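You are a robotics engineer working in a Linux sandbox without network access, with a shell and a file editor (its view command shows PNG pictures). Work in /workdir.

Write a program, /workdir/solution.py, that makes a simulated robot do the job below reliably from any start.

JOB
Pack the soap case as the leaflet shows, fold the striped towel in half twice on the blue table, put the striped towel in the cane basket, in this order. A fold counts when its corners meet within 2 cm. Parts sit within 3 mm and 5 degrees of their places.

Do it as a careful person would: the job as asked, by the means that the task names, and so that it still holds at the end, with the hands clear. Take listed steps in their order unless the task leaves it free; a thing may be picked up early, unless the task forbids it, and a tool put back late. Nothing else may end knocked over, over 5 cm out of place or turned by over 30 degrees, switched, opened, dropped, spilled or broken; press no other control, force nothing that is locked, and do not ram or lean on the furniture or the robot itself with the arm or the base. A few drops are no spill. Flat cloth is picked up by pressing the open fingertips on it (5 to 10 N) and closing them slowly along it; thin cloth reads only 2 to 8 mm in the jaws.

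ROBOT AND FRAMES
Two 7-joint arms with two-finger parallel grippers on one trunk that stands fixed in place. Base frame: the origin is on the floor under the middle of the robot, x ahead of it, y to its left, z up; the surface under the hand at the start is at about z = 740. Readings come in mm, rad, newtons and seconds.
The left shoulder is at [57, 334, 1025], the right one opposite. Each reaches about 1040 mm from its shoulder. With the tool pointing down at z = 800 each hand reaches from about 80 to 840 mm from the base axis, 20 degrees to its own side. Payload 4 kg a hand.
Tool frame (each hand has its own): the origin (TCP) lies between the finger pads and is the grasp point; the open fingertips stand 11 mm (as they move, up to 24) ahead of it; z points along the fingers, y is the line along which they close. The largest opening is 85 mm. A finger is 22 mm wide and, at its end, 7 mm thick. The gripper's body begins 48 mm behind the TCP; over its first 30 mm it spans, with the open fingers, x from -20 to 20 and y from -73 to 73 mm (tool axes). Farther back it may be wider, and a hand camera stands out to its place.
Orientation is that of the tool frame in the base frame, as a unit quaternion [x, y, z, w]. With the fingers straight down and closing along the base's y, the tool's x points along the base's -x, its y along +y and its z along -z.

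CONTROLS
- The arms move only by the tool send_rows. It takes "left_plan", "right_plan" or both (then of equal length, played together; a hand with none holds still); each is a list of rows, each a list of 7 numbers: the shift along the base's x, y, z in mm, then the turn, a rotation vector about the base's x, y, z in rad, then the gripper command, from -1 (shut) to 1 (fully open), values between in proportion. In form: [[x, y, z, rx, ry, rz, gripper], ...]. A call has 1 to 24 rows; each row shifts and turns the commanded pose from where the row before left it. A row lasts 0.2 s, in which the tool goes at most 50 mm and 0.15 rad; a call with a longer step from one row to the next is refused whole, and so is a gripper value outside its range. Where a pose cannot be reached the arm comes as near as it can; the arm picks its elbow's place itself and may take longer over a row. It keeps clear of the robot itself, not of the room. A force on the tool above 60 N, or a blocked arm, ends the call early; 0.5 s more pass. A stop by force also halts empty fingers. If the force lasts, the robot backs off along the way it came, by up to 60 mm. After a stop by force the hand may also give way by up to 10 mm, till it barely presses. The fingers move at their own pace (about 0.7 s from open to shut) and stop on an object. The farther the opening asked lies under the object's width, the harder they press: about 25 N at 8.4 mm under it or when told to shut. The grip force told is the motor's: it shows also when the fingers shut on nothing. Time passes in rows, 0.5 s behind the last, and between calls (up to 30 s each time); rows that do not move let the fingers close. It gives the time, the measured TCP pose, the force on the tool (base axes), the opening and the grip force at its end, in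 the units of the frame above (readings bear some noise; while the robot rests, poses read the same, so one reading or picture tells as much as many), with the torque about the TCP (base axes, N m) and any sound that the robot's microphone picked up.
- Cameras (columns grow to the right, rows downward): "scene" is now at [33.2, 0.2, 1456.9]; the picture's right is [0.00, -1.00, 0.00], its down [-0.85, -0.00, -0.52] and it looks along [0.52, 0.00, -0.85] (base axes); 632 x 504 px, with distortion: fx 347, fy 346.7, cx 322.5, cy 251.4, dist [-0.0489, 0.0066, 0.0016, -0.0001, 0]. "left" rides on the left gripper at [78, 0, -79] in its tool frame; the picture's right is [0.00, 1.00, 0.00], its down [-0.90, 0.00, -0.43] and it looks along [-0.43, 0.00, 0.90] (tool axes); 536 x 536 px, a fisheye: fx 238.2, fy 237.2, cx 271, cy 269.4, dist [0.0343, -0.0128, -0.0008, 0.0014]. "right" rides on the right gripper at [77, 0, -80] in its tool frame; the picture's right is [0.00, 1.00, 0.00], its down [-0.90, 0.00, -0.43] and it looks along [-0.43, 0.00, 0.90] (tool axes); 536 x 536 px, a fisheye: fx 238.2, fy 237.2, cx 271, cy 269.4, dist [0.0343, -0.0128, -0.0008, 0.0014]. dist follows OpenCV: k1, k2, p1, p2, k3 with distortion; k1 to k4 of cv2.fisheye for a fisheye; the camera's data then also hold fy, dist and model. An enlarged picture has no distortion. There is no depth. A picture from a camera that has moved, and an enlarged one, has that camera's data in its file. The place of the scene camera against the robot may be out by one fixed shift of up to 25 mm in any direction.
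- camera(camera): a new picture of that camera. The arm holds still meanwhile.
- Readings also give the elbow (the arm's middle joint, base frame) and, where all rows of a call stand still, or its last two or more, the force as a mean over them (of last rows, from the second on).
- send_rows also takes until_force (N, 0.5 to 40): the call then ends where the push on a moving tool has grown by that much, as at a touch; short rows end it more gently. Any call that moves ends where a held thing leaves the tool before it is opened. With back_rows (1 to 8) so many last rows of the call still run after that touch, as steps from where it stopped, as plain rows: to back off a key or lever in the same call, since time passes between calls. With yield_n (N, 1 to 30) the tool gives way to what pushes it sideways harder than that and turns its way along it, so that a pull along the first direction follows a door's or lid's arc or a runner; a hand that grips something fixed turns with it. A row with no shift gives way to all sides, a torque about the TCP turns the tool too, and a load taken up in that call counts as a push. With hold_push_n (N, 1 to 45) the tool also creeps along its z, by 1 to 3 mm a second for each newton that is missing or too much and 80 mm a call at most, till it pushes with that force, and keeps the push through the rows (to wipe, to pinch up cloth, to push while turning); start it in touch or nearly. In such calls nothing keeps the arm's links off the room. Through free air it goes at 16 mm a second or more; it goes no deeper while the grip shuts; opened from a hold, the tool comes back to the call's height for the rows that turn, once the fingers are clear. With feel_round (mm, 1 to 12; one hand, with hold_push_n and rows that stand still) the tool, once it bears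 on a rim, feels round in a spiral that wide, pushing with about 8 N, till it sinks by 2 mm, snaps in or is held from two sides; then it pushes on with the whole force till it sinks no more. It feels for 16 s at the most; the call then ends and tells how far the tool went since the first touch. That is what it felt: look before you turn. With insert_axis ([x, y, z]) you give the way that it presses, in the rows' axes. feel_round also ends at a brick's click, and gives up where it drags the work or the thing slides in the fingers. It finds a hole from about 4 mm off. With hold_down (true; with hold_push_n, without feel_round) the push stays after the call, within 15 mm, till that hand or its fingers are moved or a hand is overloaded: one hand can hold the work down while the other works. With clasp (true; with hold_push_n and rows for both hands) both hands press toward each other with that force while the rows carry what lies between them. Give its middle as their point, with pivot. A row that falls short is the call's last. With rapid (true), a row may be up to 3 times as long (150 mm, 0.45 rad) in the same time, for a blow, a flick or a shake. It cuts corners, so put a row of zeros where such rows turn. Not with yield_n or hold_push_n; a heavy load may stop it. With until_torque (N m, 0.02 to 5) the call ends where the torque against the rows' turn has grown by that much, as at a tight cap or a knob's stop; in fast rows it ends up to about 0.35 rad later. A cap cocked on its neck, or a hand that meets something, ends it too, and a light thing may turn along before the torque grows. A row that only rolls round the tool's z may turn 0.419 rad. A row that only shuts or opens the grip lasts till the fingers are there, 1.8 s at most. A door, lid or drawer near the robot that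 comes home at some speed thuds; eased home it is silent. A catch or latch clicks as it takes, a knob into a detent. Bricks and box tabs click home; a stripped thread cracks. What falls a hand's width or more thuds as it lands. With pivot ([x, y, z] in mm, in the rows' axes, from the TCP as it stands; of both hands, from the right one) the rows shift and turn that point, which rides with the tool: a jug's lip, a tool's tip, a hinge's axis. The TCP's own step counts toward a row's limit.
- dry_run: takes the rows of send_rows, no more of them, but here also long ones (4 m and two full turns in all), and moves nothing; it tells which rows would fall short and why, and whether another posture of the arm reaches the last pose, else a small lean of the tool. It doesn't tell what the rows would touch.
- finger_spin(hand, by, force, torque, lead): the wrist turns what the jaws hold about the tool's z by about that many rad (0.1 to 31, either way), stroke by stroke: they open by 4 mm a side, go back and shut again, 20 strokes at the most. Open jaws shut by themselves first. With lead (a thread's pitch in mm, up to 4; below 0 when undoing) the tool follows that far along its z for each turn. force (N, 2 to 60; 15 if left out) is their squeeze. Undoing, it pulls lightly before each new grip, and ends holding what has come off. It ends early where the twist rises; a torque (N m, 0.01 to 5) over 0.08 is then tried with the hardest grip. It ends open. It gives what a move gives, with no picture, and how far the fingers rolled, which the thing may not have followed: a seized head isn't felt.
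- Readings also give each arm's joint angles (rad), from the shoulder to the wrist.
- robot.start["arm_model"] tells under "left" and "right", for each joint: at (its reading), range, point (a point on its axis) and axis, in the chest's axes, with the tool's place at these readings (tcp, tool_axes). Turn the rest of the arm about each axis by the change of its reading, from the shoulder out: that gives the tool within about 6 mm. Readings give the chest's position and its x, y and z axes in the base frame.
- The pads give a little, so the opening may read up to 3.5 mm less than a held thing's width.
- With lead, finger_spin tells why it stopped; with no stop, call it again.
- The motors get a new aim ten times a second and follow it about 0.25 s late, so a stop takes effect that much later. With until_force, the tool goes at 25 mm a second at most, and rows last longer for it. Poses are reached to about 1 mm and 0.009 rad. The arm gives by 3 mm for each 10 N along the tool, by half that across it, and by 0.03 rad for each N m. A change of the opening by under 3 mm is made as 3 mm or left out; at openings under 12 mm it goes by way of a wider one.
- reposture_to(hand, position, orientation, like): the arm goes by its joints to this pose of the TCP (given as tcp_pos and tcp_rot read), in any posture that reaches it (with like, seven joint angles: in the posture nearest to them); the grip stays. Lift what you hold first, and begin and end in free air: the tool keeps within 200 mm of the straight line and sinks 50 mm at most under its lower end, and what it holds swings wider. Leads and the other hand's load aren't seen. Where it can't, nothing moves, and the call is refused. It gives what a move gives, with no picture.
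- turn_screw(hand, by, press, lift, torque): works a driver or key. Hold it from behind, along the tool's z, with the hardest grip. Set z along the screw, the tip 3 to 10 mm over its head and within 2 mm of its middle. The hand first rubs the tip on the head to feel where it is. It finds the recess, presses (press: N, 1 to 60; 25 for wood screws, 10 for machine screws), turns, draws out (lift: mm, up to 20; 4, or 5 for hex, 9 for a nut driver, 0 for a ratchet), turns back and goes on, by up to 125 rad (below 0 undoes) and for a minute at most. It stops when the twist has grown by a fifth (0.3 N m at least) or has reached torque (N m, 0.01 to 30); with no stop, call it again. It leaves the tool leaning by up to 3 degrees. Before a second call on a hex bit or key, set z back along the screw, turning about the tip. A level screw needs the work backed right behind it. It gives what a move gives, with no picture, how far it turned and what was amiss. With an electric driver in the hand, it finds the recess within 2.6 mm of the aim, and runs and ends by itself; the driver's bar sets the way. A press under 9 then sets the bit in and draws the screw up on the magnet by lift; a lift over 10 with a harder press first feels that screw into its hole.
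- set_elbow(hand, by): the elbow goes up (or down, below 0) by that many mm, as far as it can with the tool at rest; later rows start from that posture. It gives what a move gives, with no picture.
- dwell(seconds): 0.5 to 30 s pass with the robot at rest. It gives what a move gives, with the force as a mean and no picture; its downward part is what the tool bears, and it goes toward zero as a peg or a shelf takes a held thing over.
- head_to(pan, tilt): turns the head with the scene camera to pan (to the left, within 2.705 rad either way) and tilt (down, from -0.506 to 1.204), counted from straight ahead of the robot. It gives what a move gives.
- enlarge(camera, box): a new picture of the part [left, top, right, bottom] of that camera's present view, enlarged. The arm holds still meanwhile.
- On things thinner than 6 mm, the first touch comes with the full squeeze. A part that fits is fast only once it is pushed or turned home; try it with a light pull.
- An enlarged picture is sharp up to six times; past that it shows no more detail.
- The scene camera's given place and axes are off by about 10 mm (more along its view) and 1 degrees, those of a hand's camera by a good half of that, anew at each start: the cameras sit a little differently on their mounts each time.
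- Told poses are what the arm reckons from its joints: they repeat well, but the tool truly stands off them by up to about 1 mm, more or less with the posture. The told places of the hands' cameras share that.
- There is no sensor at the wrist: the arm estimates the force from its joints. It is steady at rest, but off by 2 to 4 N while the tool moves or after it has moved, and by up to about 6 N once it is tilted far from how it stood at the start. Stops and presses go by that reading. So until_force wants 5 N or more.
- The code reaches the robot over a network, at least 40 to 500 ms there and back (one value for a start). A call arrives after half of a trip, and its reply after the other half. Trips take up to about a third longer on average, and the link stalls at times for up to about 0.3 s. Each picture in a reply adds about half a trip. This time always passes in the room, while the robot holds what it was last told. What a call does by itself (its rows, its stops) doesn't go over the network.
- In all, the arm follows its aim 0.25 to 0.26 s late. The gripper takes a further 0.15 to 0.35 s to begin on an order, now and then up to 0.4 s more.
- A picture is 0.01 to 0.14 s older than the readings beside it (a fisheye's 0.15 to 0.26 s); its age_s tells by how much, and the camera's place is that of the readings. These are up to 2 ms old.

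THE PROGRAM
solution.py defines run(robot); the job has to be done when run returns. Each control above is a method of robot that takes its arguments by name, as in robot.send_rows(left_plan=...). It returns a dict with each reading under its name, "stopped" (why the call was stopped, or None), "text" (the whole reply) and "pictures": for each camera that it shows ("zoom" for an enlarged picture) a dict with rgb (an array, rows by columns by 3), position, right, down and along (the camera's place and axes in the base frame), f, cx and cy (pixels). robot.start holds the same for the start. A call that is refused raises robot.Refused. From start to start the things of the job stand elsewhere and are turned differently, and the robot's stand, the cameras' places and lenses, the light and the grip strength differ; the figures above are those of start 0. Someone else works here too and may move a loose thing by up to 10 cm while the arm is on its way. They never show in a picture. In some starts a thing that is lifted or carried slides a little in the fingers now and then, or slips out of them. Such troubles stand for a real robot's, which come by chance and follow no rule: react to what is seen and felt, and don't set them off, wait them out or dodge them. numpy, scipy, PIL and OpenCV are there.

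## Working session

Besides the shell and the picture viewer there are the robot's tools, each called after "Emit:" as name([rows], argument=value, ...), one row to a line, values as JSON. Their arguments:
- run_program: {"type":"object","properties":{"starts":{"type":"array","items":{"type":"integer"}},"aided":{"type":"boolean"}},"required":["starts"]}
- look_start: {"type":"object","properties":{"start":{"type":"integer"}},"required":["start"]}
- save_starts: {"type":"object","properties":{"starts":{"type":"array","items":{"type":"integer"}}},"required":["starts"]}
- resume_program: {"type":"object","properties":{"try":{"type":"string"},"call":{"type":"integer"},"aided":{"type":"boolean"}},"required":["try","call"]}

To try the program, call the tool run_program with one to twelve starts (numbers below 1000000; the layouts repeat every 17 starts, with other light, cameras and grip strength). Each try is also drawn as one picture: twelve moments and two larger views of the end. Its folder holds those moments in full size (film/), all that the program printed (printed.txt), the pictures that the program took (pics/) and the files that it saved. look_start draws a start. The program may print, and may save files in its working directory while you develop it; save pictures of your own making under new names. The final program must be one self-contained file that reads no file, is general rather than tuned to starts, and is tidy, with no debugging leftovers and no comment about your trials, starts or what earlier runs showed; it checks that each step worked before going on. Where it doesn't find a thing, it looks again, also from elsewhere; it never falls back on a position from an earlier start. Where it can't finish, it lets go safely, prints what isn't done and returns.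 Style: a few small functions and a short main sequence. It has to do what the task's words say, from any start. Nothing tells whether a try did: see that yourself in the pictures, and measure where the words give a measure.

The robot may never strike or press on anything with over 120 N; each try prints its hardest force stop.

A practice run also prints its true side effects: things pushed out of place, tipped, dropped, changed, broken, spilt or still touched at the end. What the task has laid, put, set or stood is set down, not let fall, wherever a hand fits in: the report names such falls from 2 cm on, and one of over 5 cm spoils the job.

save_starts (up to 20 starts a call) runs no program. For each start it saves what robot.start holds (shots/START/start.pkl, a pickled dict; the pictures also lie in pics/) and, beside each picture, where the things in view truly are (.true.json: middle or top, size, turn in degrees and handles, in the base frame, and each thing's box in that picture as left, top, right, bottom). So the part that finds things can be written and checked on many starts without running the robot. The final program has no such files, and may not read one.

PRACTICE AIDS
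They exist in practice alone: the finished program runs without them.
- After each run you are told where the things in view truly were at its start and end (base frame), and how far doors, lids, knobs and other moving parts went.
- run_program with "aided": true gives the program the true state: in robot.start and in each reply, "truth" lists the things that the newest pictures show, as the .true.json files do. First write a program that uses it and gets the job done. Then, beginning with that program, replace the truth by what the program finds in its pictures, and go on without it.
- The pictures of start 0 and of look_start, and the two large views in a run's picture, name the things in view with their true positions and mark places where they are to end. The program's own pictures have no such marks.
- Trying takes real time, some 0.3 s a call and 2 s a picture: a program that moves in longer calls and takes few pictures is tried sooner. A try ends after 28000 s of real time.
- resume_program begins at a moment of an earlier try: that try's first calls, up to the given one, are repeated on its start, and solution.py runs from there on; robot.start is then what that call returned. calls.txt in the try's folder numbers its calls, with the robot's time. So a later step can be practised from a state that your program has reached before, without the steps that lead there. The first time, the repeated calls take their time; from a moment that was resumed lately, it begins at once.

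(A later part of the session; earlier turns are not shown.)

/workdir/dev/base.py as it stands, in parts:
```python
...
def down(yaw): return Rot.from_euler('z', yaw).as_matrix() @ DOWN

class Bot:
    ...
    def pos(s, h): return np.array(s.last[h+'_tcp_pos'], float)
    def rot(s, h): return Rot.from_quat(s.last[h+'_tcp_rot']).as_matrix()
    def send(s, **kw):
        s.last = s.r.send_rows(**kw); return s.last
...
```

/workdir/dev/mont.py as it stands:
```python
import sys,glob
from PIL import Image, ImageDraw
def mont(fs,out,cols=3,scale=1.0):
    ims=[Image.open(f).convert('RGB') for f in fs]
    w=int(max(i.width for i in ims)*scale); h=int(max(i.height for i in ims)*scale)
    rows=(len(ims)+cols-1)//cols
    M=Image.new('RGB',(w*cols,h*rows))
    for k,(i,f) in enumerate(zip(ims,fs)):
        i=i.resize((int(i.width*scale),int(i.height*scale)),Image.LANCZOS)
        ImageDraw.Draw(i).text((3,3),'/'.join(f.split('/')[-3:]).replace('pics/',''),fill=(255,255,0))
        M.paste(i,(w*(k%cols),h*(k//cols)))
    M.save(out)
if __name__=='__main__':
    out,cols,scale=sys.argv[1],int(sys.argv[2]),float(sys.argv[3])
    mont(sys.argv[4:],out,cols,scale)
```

View /workdir/my/p5.png

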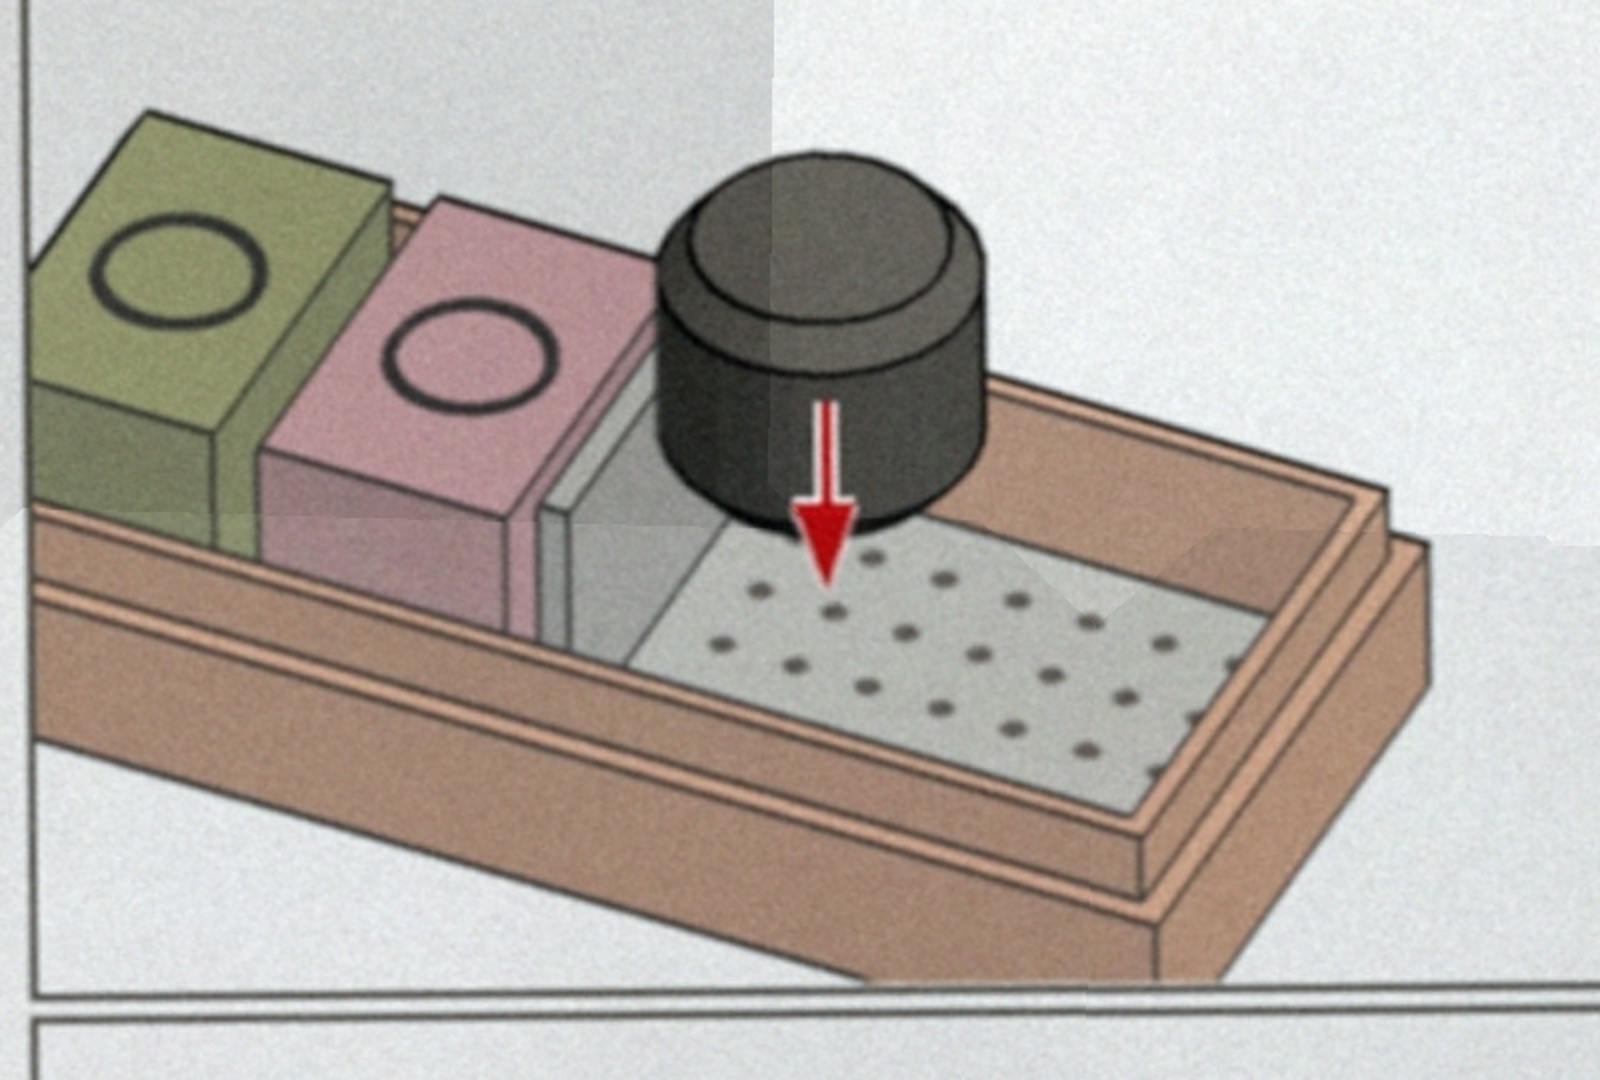

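View /workdir/my/p6.png

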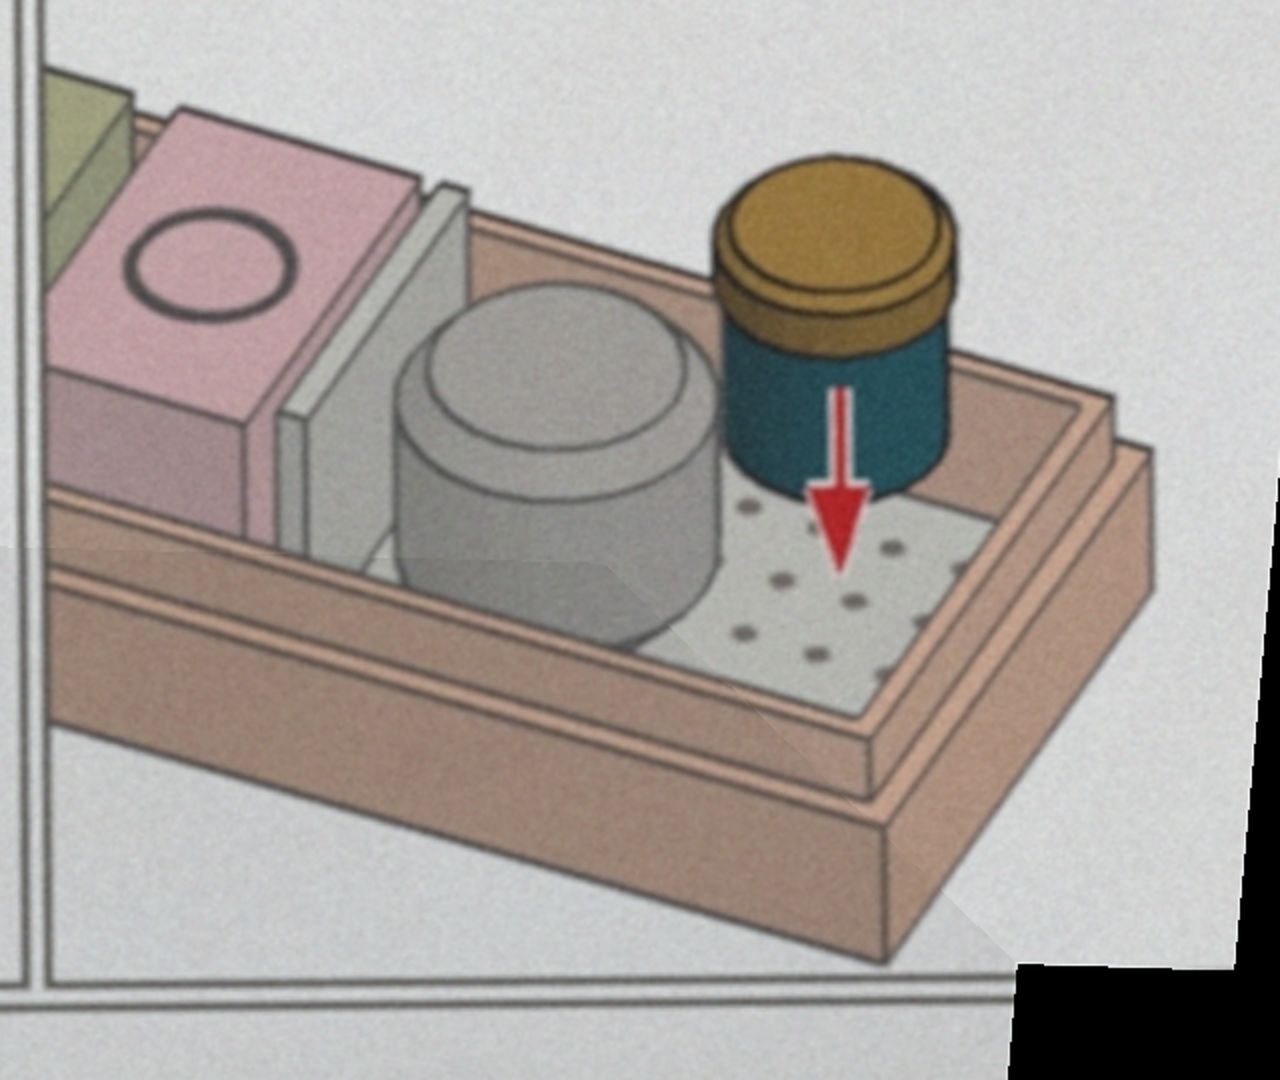

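View /workdir/my/p1.png

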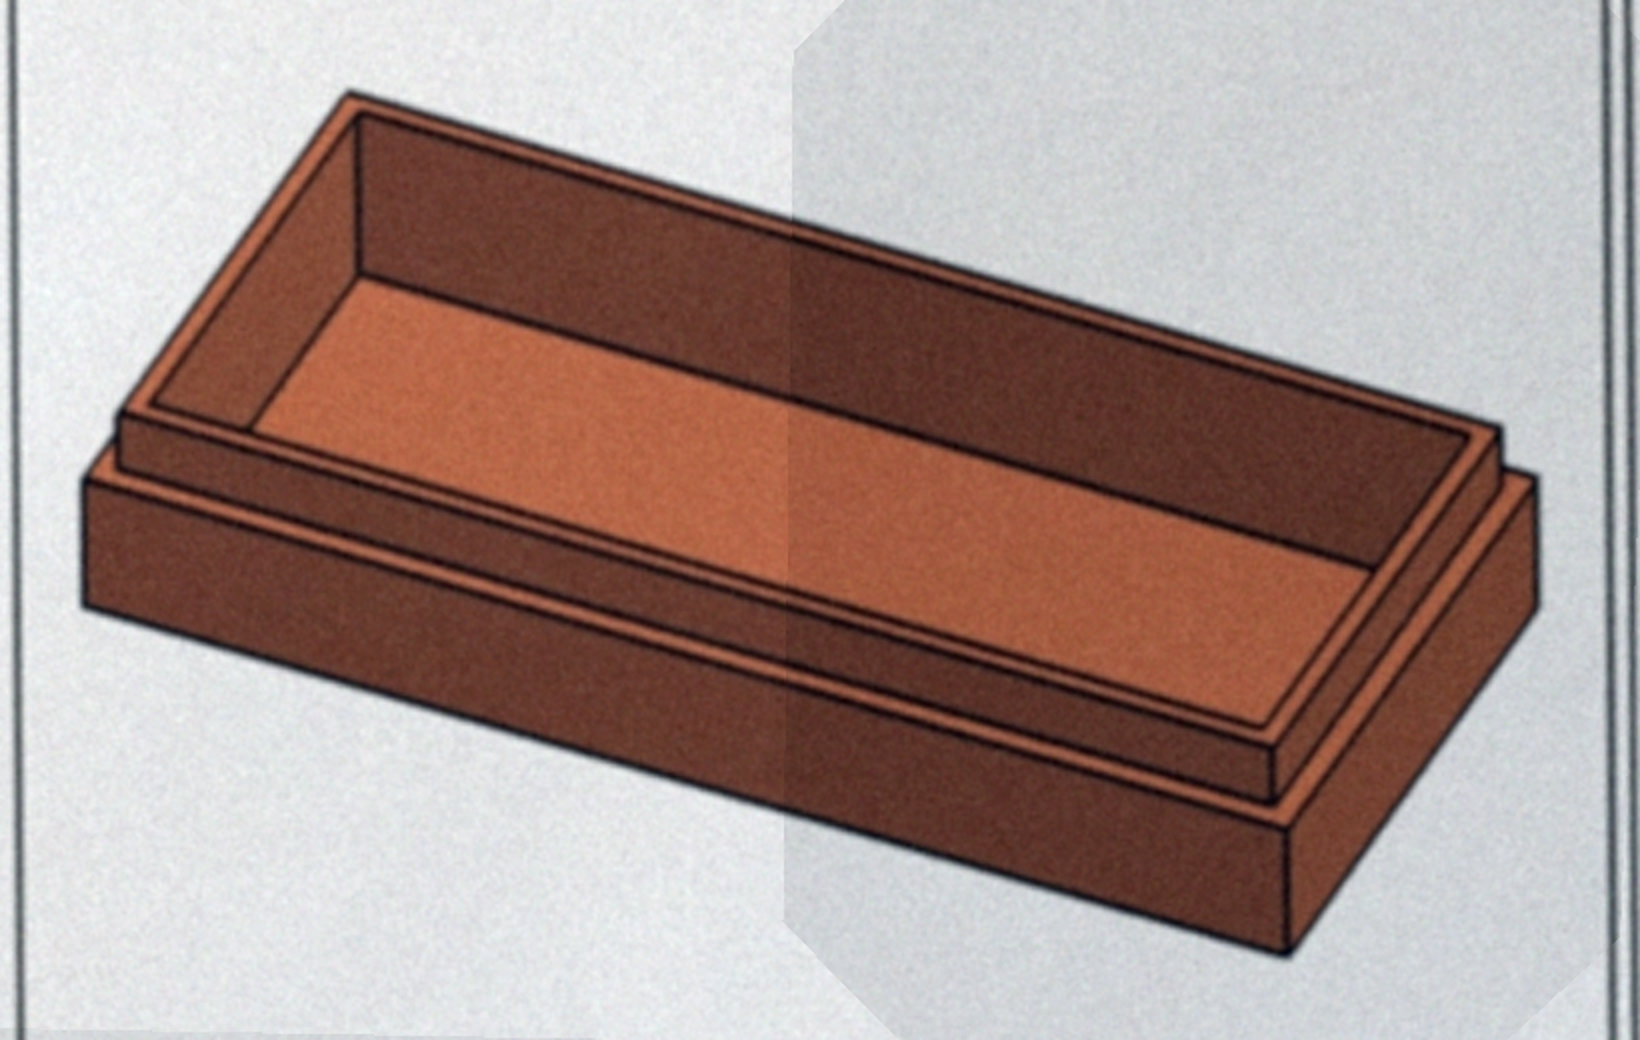

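```bash
cd /workdir; cat > dev/fitleaf.py <<'E'
import numpy as np
from scipy.optimize import least_squares
init=dict(az=.43,el=.7,roll=0,h1=22,ro=84,wo=36,ri=81,wi=33,fl=3,s1=7.6,u1=800,v1=600,s5=8,u5=600,v5=600,s6=8,u6=300,v6=600,
 lx=-60,rx=-22,zt=41,sy=0,dx=0,dt=2,dw=28,dz=45,px=25,pz=41,p5z=70,hx=62,hz=70,hp=10,hy=11,h0=11,zs=7,asp=1)
K=list(init)
def pts(p):
    L,W=87.5,39.5;g=p
    o=[]
    o+=[(1,(-L,-W,g['h1']),(84,480)),(1,(L,-W,g['h1']),(1288,826)),(1,(L,W,g['h1']),(1536,478)),(1,(-L,-W,0),(86,606)),(1,(L,-W,0),(1289,957)),(1,(L,W,0),(1538,606))]
    a,b=g['ro'],g['wo'];o+=[(1,(-a,-b,32),(119,412)),(1,(a,-b,32),(1274,745)),(1,(a,b,32),(1500,428)),(1,(-a,b,32),(349,92)),(1,(a,-b,g['h1']),(1274,803))]
    o+=[(5,(a,-b,32),(1142,835)),(5,(a,b,32),(1388,492)),(5,(a,-b,g['h1']),(1142,899)),(6,(a,-b,32),(870,739)),(6,(a,b,32),(1112,398)),(6,(a,-b,g['h1']),(871,801))]
    a,b=g['ri'],g['wi'];o+=[(1,(-a,-b,32),(153,403)),(1,(a,-b,32),(1266,725)),(1,(a,b,32),(1470,437)),(1,(-a,b,32),(359,113)),(1,(-a,b,g['fl']),(360,275))]
    o+=[(5,(a,-b,32),(1132,815)),(5,(a,b,32),(1355,499)),(6,(a,-b,32),(860,717)),(6,(a,b,32),(1080,406))]
    o+=[(5,(L,-W,g['h1']),(1157,924)),(5,(L,W,g['h1']),(1427,543)),(5,(L,W,0),(1430,684)),(6,(L,-W,g['h1']),(885,826)),(6,(L,W,g['h1']),(1151,450)),(6,(L,W,0),(1153,590)),(6,(L,-W,0),(886,964))]
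    z=g['zt'];y=0
    o+=[(5,(g['lx']-16.5,26+y,z),(148,111)),(5,(g['lx']+16.5,26+y,z),(390,182)),(5,(g['lx']+16.5,-26+y,z),(213,432)),(5,(g['lx'],y,z),(179,271))]
    o+=[(5,(g['rx']-16.5,26+y,z),(440,197)),(5,(g['rx']-16.5,-26+y,z),(261,450)),(5,(g['rx']+16.5,-26+y,z),(505,519)),(5,(g['rx'],y,z),(470,356))]
    o+=[(6,(g['rx']-16.5,26+y,z),(181,107)),(6,(g['rx']+16.5,26+y,z),(420,177)),(6,(g['rx']+16.5,-26+y,z),(244,423)),(6,(g['rx'],y,z),(211,265)),(6,(g['lx']+16.5,26+y,z),(132,93))]
    d,t,w,z=g['dx'],g['dt'],g['dw'],g['dz']
    o+=[(6,(d-t,-w,z),(277,410)),(6,(d+t,-w,z),(305,418)),(6,(d-t,w,z),(441,184)),(6,(d+t,w,z),(468,191)),(5,(d-t,-w,z),(541,505)),(5,(d+t,-w,z),(569,513))]
    o+=[(6,(g['px'],0,g['pz']),(557,366)),(5,(g['px'],0,g['p5z']),(821,238)),(6,(g['hx'],0,g['hz']),(835,223))]
    for j,row in enumerate([[(722,644),(795,665),(867,686),(940,708),(1013,728),(1086,750)],[(760,591),(833,611),(905,633),(978,654),(1051,675),(1125,697)],[None,(872,557),(944,579),(1017,600),(1090,622),(1164,643)]]):
        for i,u in enumerate(row):
            if u:o.append((5,(g['h0']+i*g['hp'],j*g['hy'],g['zs']),u))
    return o
def res(x):
    g=dict(zip(K,x));r=[]
    ca,sa,ce,se=np.cos(g['az']),np.sin(g['az']),np.cos(g['el']),np.sin(g['el'])
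    for k,(X,Y,Z),u in pts(g):
        a=X*ca+Y*sa;b=-((-X*sa+Y*ca)*se+Z*ce)*g['asp']
        a,b=a+g['roll']*b,b-g['roll']*a
        r+=[g[f'u{k}']+g[f's{k}']*a-u[0],g[f'v{k}']+g[f's{k}']*b-u[1]]
    return np.array(r+[1e-3*g['sy'],100*(g['asp']-1)])
s=least_squares(res,[init[k] for k in K]);print({k:round(v,2) for k,v in zip(K,s.x.tolist())},np.std(s.fun),abs(s.fun).max())
E
python3 dev/fitleaf.py
```

```text
{'az': 0.44, 'el': 0.69, 'roll': 0.01, 'h1': 22.08, 'ro': 83.93, 'wo': 35.84, 'ri': 81.0, 'wi': 32.59, 'fl': 4.36, 's1': 7.56, 'u1': 812.91, 'v1': 606.83, 's5': 8.2, 'u5': 642.02, 'v5': 685.59, 's6': 8.08, 'u6': 377.97, 'v6': 589.47, 'lx': -61.7, 'rx': -22.32, 'zt': 44.12, 'sy': -0.0, 'dx': -0.25, 'dt': 1.87, 'dw': 23.99, 'dz': 45.98, 'px': 24.8, 'pz': 44.13, 'p5z': 78.87, 'hx': 63.06, 'hz': 79.99, 'hp': 9.79, 'hy': 11.16, 'h0': 10.78, 'zs': 10.2, 'asp': 1.01} 0.8875361054464141 3.5079140050459046
```

View /workdir/my/p2.png

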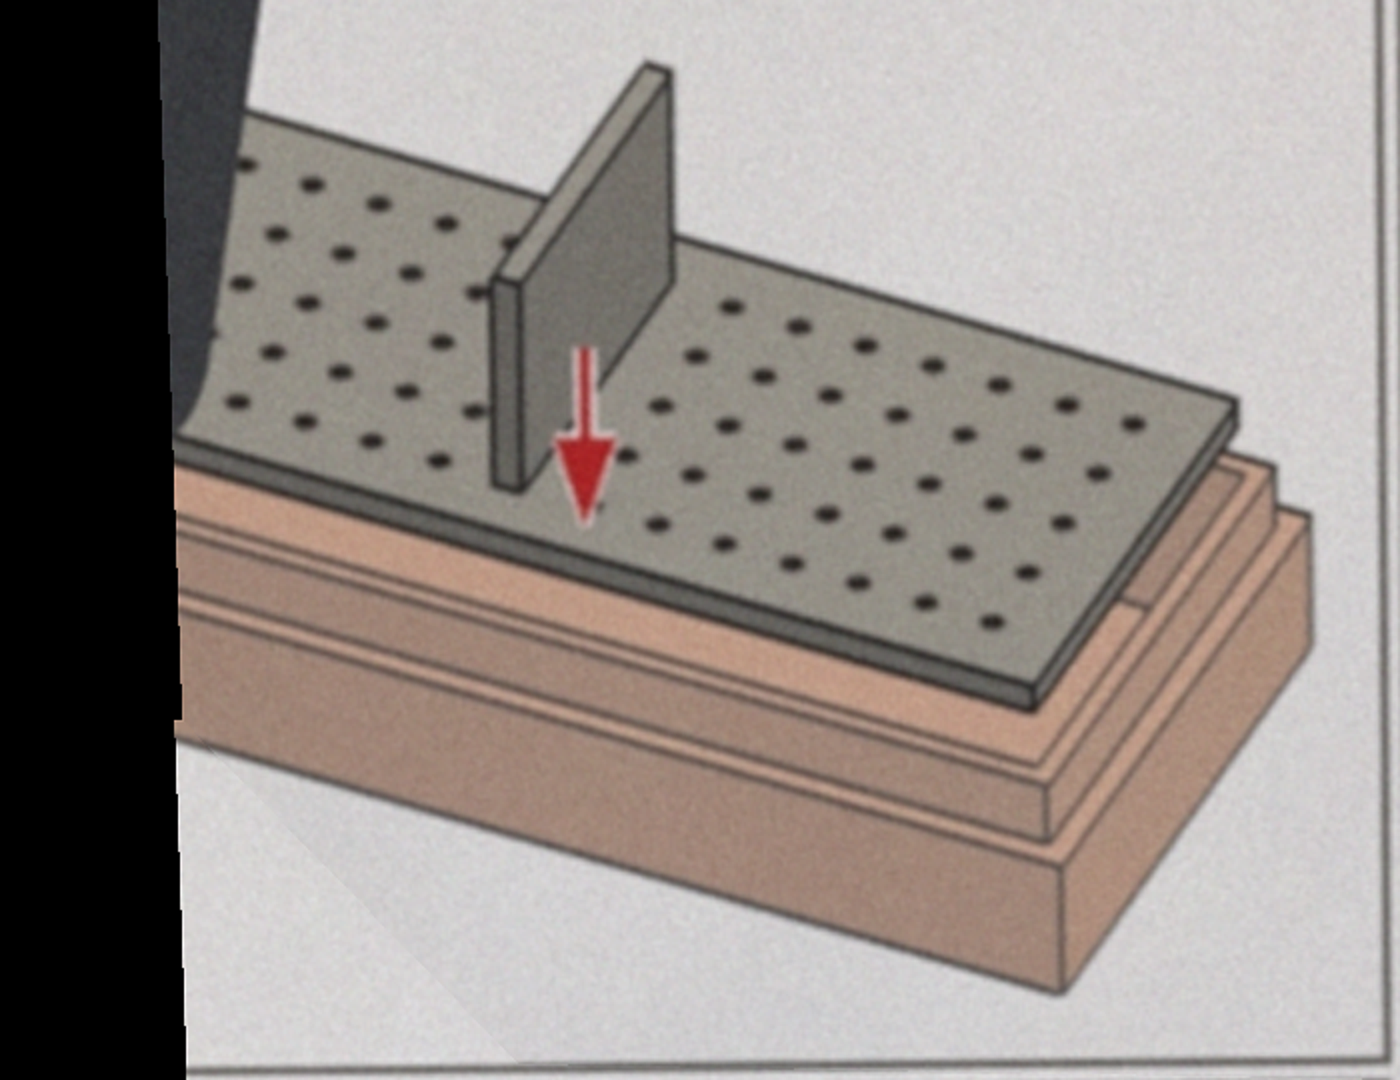

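```bash
cd /workdir
cat >> dev/base.py <<'E'

def truth(b, name, cam='scene'):
    r = b.r.camera(camera=cam)
    return next((t for t in r['truth'] if t['name'] == name), None)
def op(mm): return float(np.clip(mm/42.5-1, -1, 1))
def go(b, tg, step=45, settle=1, rstep=0.14, **kw):
    """tg: hand -> list of (p,R,grip) waypoints"""
    cur = {h: (b.pos(h), b.rot(h)) for h in tg}; plans = {h: [] for h in tg}
    for k in range(len(next(iter(tg.values())))):
        dw = {}
        for h in tg:
            p, R, g = tg[h][k]; p = cur[h][0] if p is None else np.array(p, float); R = cur[h][1] if R is None else R
            dw[h] = (p-cur[h][0], Rot.from_matrix(R @ cur[h][1].T).as_rotvec()); cur[h] = (p, R)
            if g is not None: b.grip[h] = g
        n = int(max(max(1, np.ceil(np.linalg.norm(d)/step), np.ceil(np.linalg.norm(w)/rstep)) for d, w in dw.values()))
        for h, (d, w) in dw.items(): plans[h] += [[*(d/n).tolist(), *(w/n).tolist(), b.grip[h]]]*n
    for h in tg: plans[h] += [[0]*6+[b.grip[h]]]*settle
    for i in range(0, len(plans[h]), 24):
        r = b.send(**{h+'_plan': p[i:i+24] for h, p in plans.items()}, **kw)
        if r['stopped']: print('STOP', r['stopped']); break
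    return r
def show(b, tag, hs=('left', 'right')):
    r = b.last
    print(tag, r['time'], r['stopped'], *[f"| {h} {r[h+'_tcp_pos']} F{r[h+'_contact_force']} o{r[h+'_opening']} g{r[h+'_grip_force']}" for h in hs])
E
cat dev/base.py > solution.py; cat >> solution.py <<'E'
import time
def run(robot):
    b=Bot(robot); t0=time.time()
    T=next(t for t in robot.start['truth'] if t['name']=='striped towel'); c=np.array(T['own_corners'])
    nl,nr,fr,fl=c
    ex=(fl+fr-nl-nr);ex[2]=0;ex/=np.linalg.norm(ex);ey=np.array([-ex[1],ex[0],0]);yaw=np.arctan2(ex[1],ex[0])
    R={'left':down(yaw+np.pi/2),'right':down(yaw+np.pi/2)}
    R['left']=down(yaw+np.pi/2)
    P={'left':fl-ex*10-ey*20,'right':fr-ex*25+ey*20}
    Q={'left':nl+ex*10-ey*20,'right':nr+ex*15+ey*20}
    H=('left','right');Z=np.array([0,0,1.])
    at=lambda p,z:np.array([p[0],p[1],z])
    go(b,{h:[(at(P[h],880),R[h],op(40)),(at(P[h],775),None,None)] for h in H});show(b,'above')
    for h in H:
        go(b,{h:[(at(P[h],745),None,None)]},step=5,settle=0,until_force=6);show(b,'touch',[h])
        r=b.send(**{h+'_plan':[[0]*6+[op(o)] for o in (40,36,32,28,24,20,16,12,8,4,0,0,0)]},hold_push_n=7);b.grip[h]=-1;show(b,'pinch',[h]);print(r['text'])
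        robot.camera(camera=h)
    go(b,{h:[(b.pos(h)+Z*30,None,None)] for h in H},step=15);show(b,'lift')
    print(truth(b,'striped towel'));robot.camera(camera='left');robot.camera(camera='right')
    arc=lambda h,a:at((P[h]+Q[h])/2+(P[h]-Q[h])/2*np.cos(a),770+100*np.sin(a))
    go(b,{h:[(arc(h,a),None,None) for a in np.linspace(0.4,np.pi/2,5)] for h in H},step=25);show(b,'mid')
    print(truth(b,'striped towel'));robot.camera(camera='left');robot.camera(camera='right')
    go(b,{h:[(arc(h,a),None,None) for a in np.linspace(np.pi/2+.2,np.pi,7)] for h in H},step=25);show(b,'end')
    print(truth(b,'striped towel'));robot.camera(camera='left');robot.camera(camera='right')
    go(b,{h:[(None,None,op(40))] for h in H},settle=3)
    go(b,{h:[(b.pos(h)+[0,0,150],None,None)] for h in H},step=25)
    print(truth(b,'striped towel'));robot.camera(camera='left');robot.camera(camera='right')
    print('real',time.time()-t0)
E
```

```text
(no output)
```

Emit:
run_program(starts=[16], aided=true)

```text
start 16: the program ran to its end; ended at 52 s after 26 calls; force stops 0; side effects: none; picture: runs/006_start16/film.png
truly, at the start (base frame, mm): copper soap case middle [591.0, 302.0, 756.0], turned -89.0 degrees; soap strainer middle [437.0, 235.0, 761.0], turned 119.0 degrees; laurel soap middle [458.0, 397.0, 757.0], turned 101.0 degrees; rose soap middle [537.0, 437.0, 757.0], turned 123.0 degrees; pumice stone middle [455.0, 482.0, 757.0], turned 86.0 degrees; henna pot middle [618.0, 509.0, 757.0], turned -173.0 degrees; copper case lid middle [708.0, 364.0, 769.0], turned -80.0 degrees; striped towel middle [587.0, -70.0, 741.0], its own corners [[445.0, 140.0, 741.0], [443.0, -262.0, 741.0], [720.0, -273.0, 741.0], [722.0, 127.0, 741.0]],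 100% lying open; blue table top [700.0, -20.0, 740.0], turned -90.0 degrees; hamam basket top [577.0, -427.0, 745.0], turned -91.0 degrees
truly, at the end (base frame, mm): copper soap case middle [591.0, 302.0, 756.0], turned -89.0 degrees; soap strainer middle [437.0, 235.0, 761.0], turned 119.0 degrees; laurel soap middle [458.0, 397.0, 757.0], turned 101.0 degrees; rose soap middle [537.0, 437.0, 757.0], turned 123.0 degrees; pumice stone middle [455.0, 482.0, 757.0], turned 86.0 degrees; henna pot middle [618.0, 509.0, 757.0], turned -173.0 degrees; copper case lid middle [708.0, 364.0, 769.0], turned -80.0 degrees; striped towel middle [546.0, -36.0, 746.0], its own corners [[469.0, 159.0, 741.0], [471.0, -240.0, 741.0], [720.0, -142.0, 741.0], [461.0, 133.0, 744.0]], 62% lying open; blue table top [700.0, -20.0, 740.0], turned -90.0 degrees; hamam basket top [577.0, -427.0, 745.0], turned -91.0 degrees; cane basket middle [577.0, -427.0, 760.0], turned -91.0 degrees
tcp_rot: [-0.467, 0.884, -0.002, 0.001]
left_contact_force: [-0.5, 2.3, 6.2]
left_mean force: [-0.55, 2.28, 6.2]
left_torque: [-0.31, 0.0, -0.08]
left_opening: 2.4
left_grip_force: 7.9
left_joint angles: [0.199, 1.201, -0.387, 0.768, 0.384, 1.218, 1.686]
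left_elbow: [445.1, 258.1, 1179.1]
right_tcp_pos: [612.5, -191.0, 857.3]
right_tcp_rot: [-0.452, 0.892, -0.005, 0.004]
right_contact_force: [-0.2, 0.1, 1.5]
right_mean force: [0.71, -0.79, 0.23]
right_torque: [-0.01, -0.09, 0.05]
right_opening: 0.0
right_grip_force: 26.3
right_joint angles: [-0.232, 1.545, -1.965, 1.297, 1.669, 1.955, 3.032]
right_elbow: [466.0, -441.0, 1042.0]
right joints allow a turn about the tool's z of: [6.109, 0.0]
chest position: [-0.1, 0.0, 1024.8]
chest axes: [[1.0, 0.0, 0.0001], [0.0, 1.0, 0.0], [-0.0001, 0.0, 1.0]]
head pan, tilt: [-0.044, 0.958]
lift 36.2 None | left [704.7, 114.1, 790.0] F[0.2, 0.7, 1.5] o2.4 g6.7 | right [612.4, -191.4, 887.8] F[0.0, -1.6, -0.9] o0.0 g26.6
{'name': 'striped towel', 'centre': [601.0, -53.0, 743.0], 'corners': [[455.0, -242.0, 741.0], [732.0, -255.0, 741.0], [713.0, 127.0, 779.0], [471.0, 160.0, 741.0]], 'top_z': 779.0, 'own_corners': [[471.0, 160.0, 741.0], [455.0, -242.0, 741.0], [732.0, -255.0, 741.0], [713.0, 127.0, 779.0]], 'lies_open': 0.99}
mid 38.8 None | left [704.3, 113.0, 794.3] F[0.2, 2.8, -1.6] o2.4 g7.0 | right [617.0, -194.6, 882.7] F[1.3, 0.1, 1.1] o0.0 g26.4
{'name': 'striped towel', 'centre': [601.0, -54.0, 743.0], 'corners': [[455.0, -242.0, 741.0], [732.0, -255.0, 741.0], [713.0, 126.0, 783.0], [471.0, 160.0, 741.0]], 'top_z': 783.0, 'own_corners': [[471.0, 160.0, 741.0], [455.0, -242.0, 741.0], [732.0, -255.0, 741.0], [713.0, 126.0, 783.0]], 'lies_open': 0.99}
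end 44.5 None | left [454.1, 119.8, 770.1] F[0.8, 1.9, 2.9] o1.9 g6.5 | right [458.9, -241.9, 769.7] F[0.6, 1.3, 1.1] o0.0 g26.3
{'name': 'striped towel', 'centre': [545.0, -35.0, 746.0], 'corners': [[469.0, 161.0, 741.0], [471.0, -240.0, 741.0], [720.0, -141.0, 741.0], [569.0, 146.0, 745.0]], 'top_z': 775.0, 'own_corners': [[469.0, 161.0, 741.0], [471.0, -240.0, 741.0], [720.0, -141.0, 741.0], [463.0, 132.0, 758.0]], 'lies_open': 0.61}
{'name': 'striped towel', 'centre': [546.0, -36.0, 746.0], 'corners': [[469.0, 159.0, 741.0], [471.0, -240.0, 741.0], [720.0, -142.0, 741.0], [571.0, 145.0, 745.0]], 'top_z': 774.0, 'own_corners': [[469.0, 159.0, 741.0], [471.0, -240.0, 741.0], [720.0, -142.0, 741.0], [461.0, 133.0, 744.0]], 'lies_open': 0.62}
real 142.98338413238525
```

```bash
cd /workdir; d=$(ls -d runs/* | tail -1); echo $d; grep -v "^right_\|^left_\|^chest\|^head" $d/printed.txt | cut -c1-400
```

```text
runs/006_start16
above 3.6 None | left [619.2, 174.1, 946.1] F[-1.1, 2.3, 0.3] o40.4 g0.1 | right [605.2, -183.2, 945.0] F[1.8, -1.5, -1.4] o40.0 g0.1
STOP stopped in row 21 (left hand): the force on the tool changed by as much as was asked; the commanded pose now lies on the row's line, as far along as the tool got
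touch 14.3 stopped in row 21 (left hand): the force on the tool changed by as much as was asked; the commanded pose now lies on the row's line, as far along as the tool got | left [706.1, 113.3, 763.4] F[1.5, 0.9, 2.1] o40.8 g0.0
pinch 24.5 None | left [706.0, 114.2, 765.1] F[-0.4, 2.3, 6.2] o2.4 g7.2
time: 24.5
left joints allow a turn about the tool's z of: [1.571, -5.236]
touch 28.3 None | right [612.0, -190.7, 918.9] F[0.2, -0.7, 0.6] o40.0 g0.1
pinch 34.3 None | right [612.5, -191.0, 857.3] F[-0.2, 0.1, 1.5] o0.0 g26.3
time: 34.3
right joints allow a turn about the tool's z of: [6.109, 0.0]
lift 36.2 None | left [704.7, 114.1, 790.0] F[0.2, 0.7, 1.5] o2.4 g6.7 | right [612.4, -191.4, 887.8] F[0.0, -1.6, -0.9] o0.0 g26.6
{'name': 'striped towel', 'centre': [601.0, -53.0, 743.0], 'corners': [[455.0, -242.0, 741.0], [732.0, -255.0, 741.0], [713.0, 127.0, 779.0], [471.0, 160.0, 741.0]], 'top_z': 779.0, 'own_corners': [[471.0, 160.0, 741.0], [455.0, -242.0, 741.0], [732.0, -255.0, 741.0], [713.0, 127.0, 779.0]], 'lies_open': 0.99}
mid 38.8 None | left [704.3, 113.0, 794.3] F[0.2, 2.8, -1.6] o2.4 g7.0 | right [617.0, -194.6, 882.7] F[1.3, 0.1, 1.1] o0.0 g26.4
{'name': 'striped towel', 'centre': [601.0, -54.0, 743.0], 'corners': [[455.0, -242.0, 741.0], [732.0, -255.0, 741.0], [713.0, 126.0, 783.0], [471.0, 160.0, 741.0]], 'top_z': 783.0, 'own_corners': [[471.0, 160.0, 741.0], [455.0, -242.0, 741.0], [732.0, -255.0, 741.0], [713.0, 126.0, 783.0]], 'lies_open': 0.99}
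end 44.5 None | left [454.1, 119.8, 770.1] F[0.8, 1.9, 2.9] o1.9 g6.5 | right [458.9, -241.9, 769.7] F[0.6, 1.3, 1.1] o0.0 g26.3
{'name': 'striped towel', 'centre': [545.0, -35.0, 746.0], 'corners': [[469.0, 161.0, 741.0], [471.0, -240.0, 741.0], [720.0, -141.0, 741.0], [569.0, 146.0, 745.0]], 'top_z': 775.0, 'own_corners': [[469.0, 161.0, 741.0], [471.0, -240.0, 741.0], [720.0, -141.0, 741.0], [463.0, 132.0, 758.0]], 'lies_open': 0.61}
{'name': 'striped towel', 'centre': [546.0, -36.0, 746.0], 'corners': [[469.0, 159.0, 741.0], [471.0, -240.0, 741.0], [720.0, -142.0, 741.0], [571.0, 145.0, 745.0]], 'top_z': 774.0, 'own_corners': [[469.0, 159.0, 741.0], [471.0, -240.0, 741.0], [720.0, -142.0, 741.0], [461.0, 133.0, 744.0]], 'lies_open': 0.62}
real 142.98338413238525
```

View /workdir/runs/006_start16/film.png

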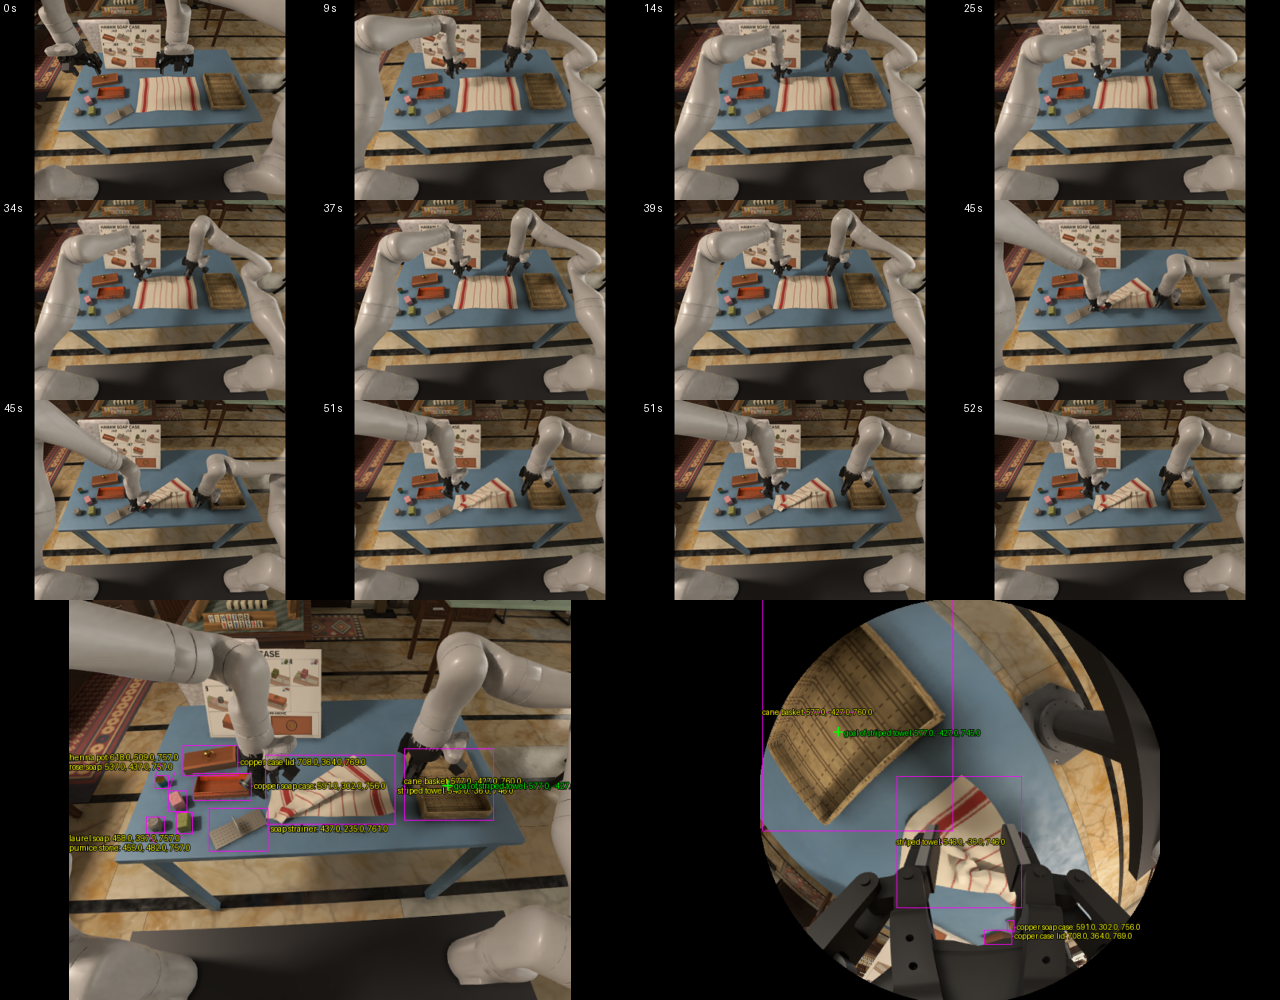

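```bash
cd /workdir; python3 dev/mont.py my/a.png 5 0.7 $(ls runs/006_start16/pics/*_left.png | tail -n +2)
```

```text
(no output)
```

View /workdir/my/a.png

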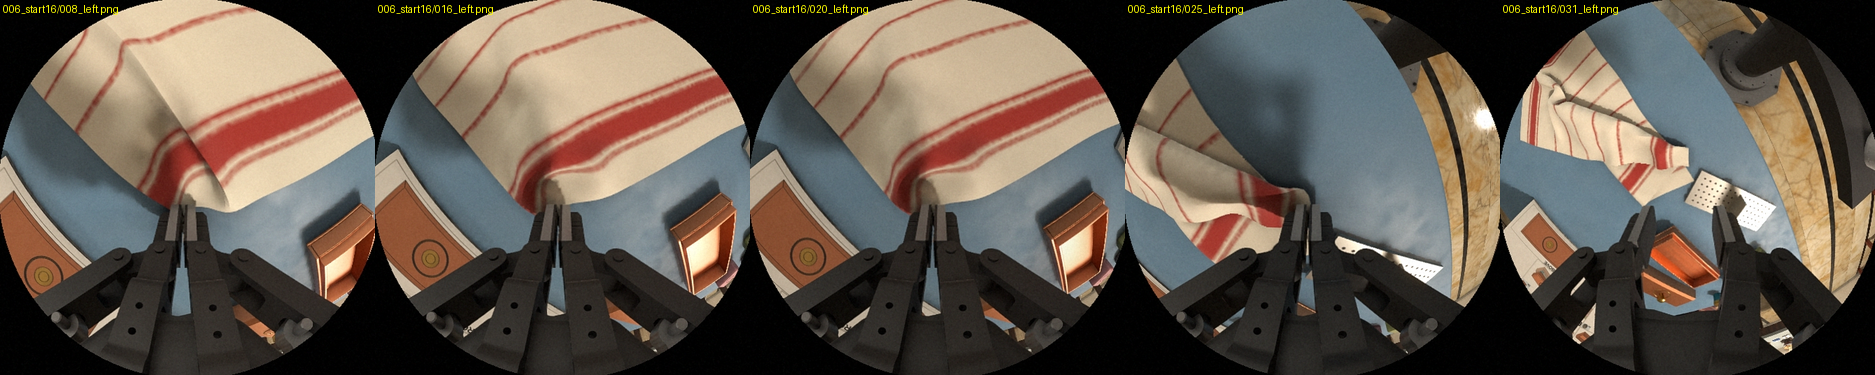

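```bash
cd /workdir; python3 -c "
import pickle
for s in range(17):
    st=pickle.load(open(f'shots/{s}/start.pkl','rb'));print(s,st['left_tcp_pos'],st['left_joint angles'],st['right_tcp_pos'],st['right_joint angles'])
"
cat >> dev/base.py <<'E'
def start_no():
    import os, re
    return os.getcwd()
def corners(b):
    t = truth(b, 'striped towel'); c = np.array(t['own_corners'])
    print('   corners', c.astype(int).tolist(), 'top', t['top_z'], 'open', t['lies_open']); return c
H=('left','right'); Z=np.array([0,0,1.])
at=lambda p,z:np.array([p[0],p[1],z])
E
cat dev/base.py > solution.py; cat >> solution.py <<'E'
import time
def run(robot):
    b=Bot(robot); t0=time.time(); print(start_no())
    T=next(t for t in robot.start['truth'] if t['name']=='striped towel'); c=np.array(T['own_corners'])
    var={547:0,536:1,563:2,560:3}[int(T['centre'][0])]
    nl,nr,fr,fl=c
    ex=(fl+fr-nl-nr);ex[2]=0;ex/=np.linalg.norm(ex);ey=np.array([-ex[1],ex[0],0]);yaw=np.arctan2(ex[1],ex[0])
    turn,o,ix,iy=[(1,40,10,20),(1,30,25,15),(0,40,12,10),(0,30,10,25)][var]
    print('variant',var,turn,o,ix,iy)
    R={'left':down(yaw+turn*np.pi/2),'right':down(yaw-turn*np.pi/2)}
    P={'left':fl-ex*ix-ey*iy,'right':fr-ex*ix+ey*iy}
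    go(b,{h:[(at(P[h],880),R[h],op(o)),(at(P[h],775),None,None)] for h in H});show(b,'above')
    r=b.send(**{h+'_plan':[[0]*6+[op(o)]]*6 for h in H},hold_push_n=7);show(b,'touch')
    r=b.send(**{h+'_plan':[[0]*6+[op(x)] for x in list(np.linspace(o,0,10))+[0,0]] for h in H},hold_push_n=7);b.grip={h:-1 for h in H};show(b,'pinch')
    c=corners(b)
    robot.camera(camera='left');robot.camera(camera='right')
    go(b,{h:[(b.pos(h)+Z*30,None,None)] for h in H},step=15);show(b,'lift')
    c=corners(b);nl,nr,fr,fl=c
    Q={'left':nl+ex*10-ey*iy,'right':nr+ex*10+ey*iy}
    arc=lambda h,a:at((P[h]+Q[h])/2+(P[h]-Q[h])/2*np.cos(a),775+80*np.sin(a))
    go(b,{h:[(arc(h,a),None,None) for a in np.linspace(0.4,np.pi/2,5)] for h in H},step=25);show(b,'mid')
    corners(b);robot.camera(camera='left')
    go(b,{h:[(arc(h,a),None,None) for a in np.linspace(np.pi/2+.2,np.pi,7)] for h in H},step=25);show(b,'end')
    corners(b);robot.camera(camera='left')
    go(b,{h:[(None,None,op(40))] for h in H},settle=3)
    go(b,{h:[(b.pos(h)+[0,0,150],None,None)] for h in H},step=25)
    corners(b);robot.camera(camera='left')
    print('real',time.time()-t0)
E
```

```text
0 [463.8, 283.4, 1055.9] [-0.635, 0.436, -1.119, 1.527, 0.394, 1.424, 2.635] [373.2, -44.0, 1056.6] [0.627, 0.286, -0.148, 1.489, 0.042, 1.37, 2.363]
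1 [480.5, 254.5, 1061.5] [-0.424, 0.417, -0.908, 1.449, 0.328, 1.435, 2.656] [435.0, -149.0, 1087.1] [-0.052, 0.323, -0.707, 1.419, 0.209, 1.475, 2.492]
2 [502.1, 285.1, 1042.4] [-0.543, 0.534, -1.065, 1.436, 0.464, 1.442, 2.623] [518.4, -164.4, 1007.8] [-0.07, 0.55, -0.702, 1.374, 0.354, 1.344, 2.503]
3 [539.9, 420.6, 982.4] [0.412, 0.628, 1.042, 1.468, -0.546, 1.358, -2.482] [376.7, -6.7, 1048.0] [0.778, 0.351, -0.019, 1.419, 0.007, 1.37, 2.339]
4 [436.7, 324.0, 1072.7] [-0.918, 0.578, -1.553, 1.567, 0.578, 1.562, 2.505] [531.4, -112.4, 988.2] [0.096, 0.618, -0.607, 1.293, 0.347, 1.333, 2.447]
5 [478.6, 257.8, 1017.0] [-0.312, 0.386, -0.686, 1.569, 0.251, 1.276, 2.73] [502.7, -207.2, 1003.3] [-0.321, 0.576, -0.983, 1.48, 0.483, 1.344, 2.447]
6 [539.5, 361.9, 1006.2] [-0.688, 0.71, -1.178, 1.396, 0.651, 1.456, 2.672] [452.6, -81.0, 1028.7] [0.251, 0.435, -0.48, 1.412, 0.201, 1.344, 2.403]
7 [551.7, 511.1, 984.4] [0.094, 0.644, 0.824, 1.319, -0.466, 1.374, -2.424] [455.8, -62.5, 1018.6] [0.365, 0.454, -0.358, 1.393, 0.159, 1.323, 2.414]
8 [478.6, 257.7, 1033.9] [2.45, -0.836, 1.45, 1.576, 0.831, 1.655, 2.178] [422.3, -181.9, 1075.8] [-0.253, 0.291, -0.853, 1.524, 0.22, 1.426, 2.531]
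9 [422.1, 182.5, 1082.5] [-0.087, 0.241, -0.609, 1.51, 0.138, 1.433, 2.615] [432.7, -155.3, 1079.8] [-0.113, 0.33, -0.773, 1.45, 0.229, 1.454, 2.482]
10 [519.1, 351.3, 1008.7] [0.415, 0.44, 0.705, 1.508, -0.291, 1.302, -2.819] [518.4, -162.0, 999.5] [-0.08, 0.564, -0.723, 1.391, 0.37, 1.323, 2.489]
11 [495.9, 383.3, 1073.6] [0.595, 0.449, 1.136, 1.428, -0.405, 1.518, -2.618] [442.2, -126.6, 1078.4] [0.105, 0.342, -0.557, 1.393, 0.18, 1.456, 2.485]
12 [335.4, 714.3, 994.0] [-0.972, 0.433, -0.031, 1.473, 0.014, 1.236, -2.203] [519.7, -158.8, 1023.9] [-0.063, 0.548, -0.714, 1.326, 0.349, 1.393, 2.505]
13 [470.8, 414.2, 1077.7] [0.583, 0.401, 1.178, 1.48, -0.37, 1.504, -2.55] [374.9, -22.3, 1003.3] [0.73, 0.354, -0.058, 1.564, 0.021, 1.225, 2.351]
14 [545.4, 410.3, 1009.8] [0.194, 0.497, 0.588, 1.386, -0.276, 1.34, -2.742] [522.9, -145.9, 1025.0] [0.005, 0.552, -0.649, 1.293, 0.326, 1.403, 2.506]
15 [328.9, 718.0, 998.9] [-1.056, 0.433, -0.134, 1.463, 0.059, 1.25, -2.227] [526.8, -133.6, 1024.2] [0.042, 0.569, -0.634, 1.264, 0.328, 1.412, 2.491]
16 [458.8, 290.3, 1061.7] [-0.489, 0.316, -0.801, 1.532, 0.232, 1.391, 2.813] [454.3, -66.5, 1053.8] [0.764, 0.401, 0.276, 1.335, -0.106, 1.421, 2.649]
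```

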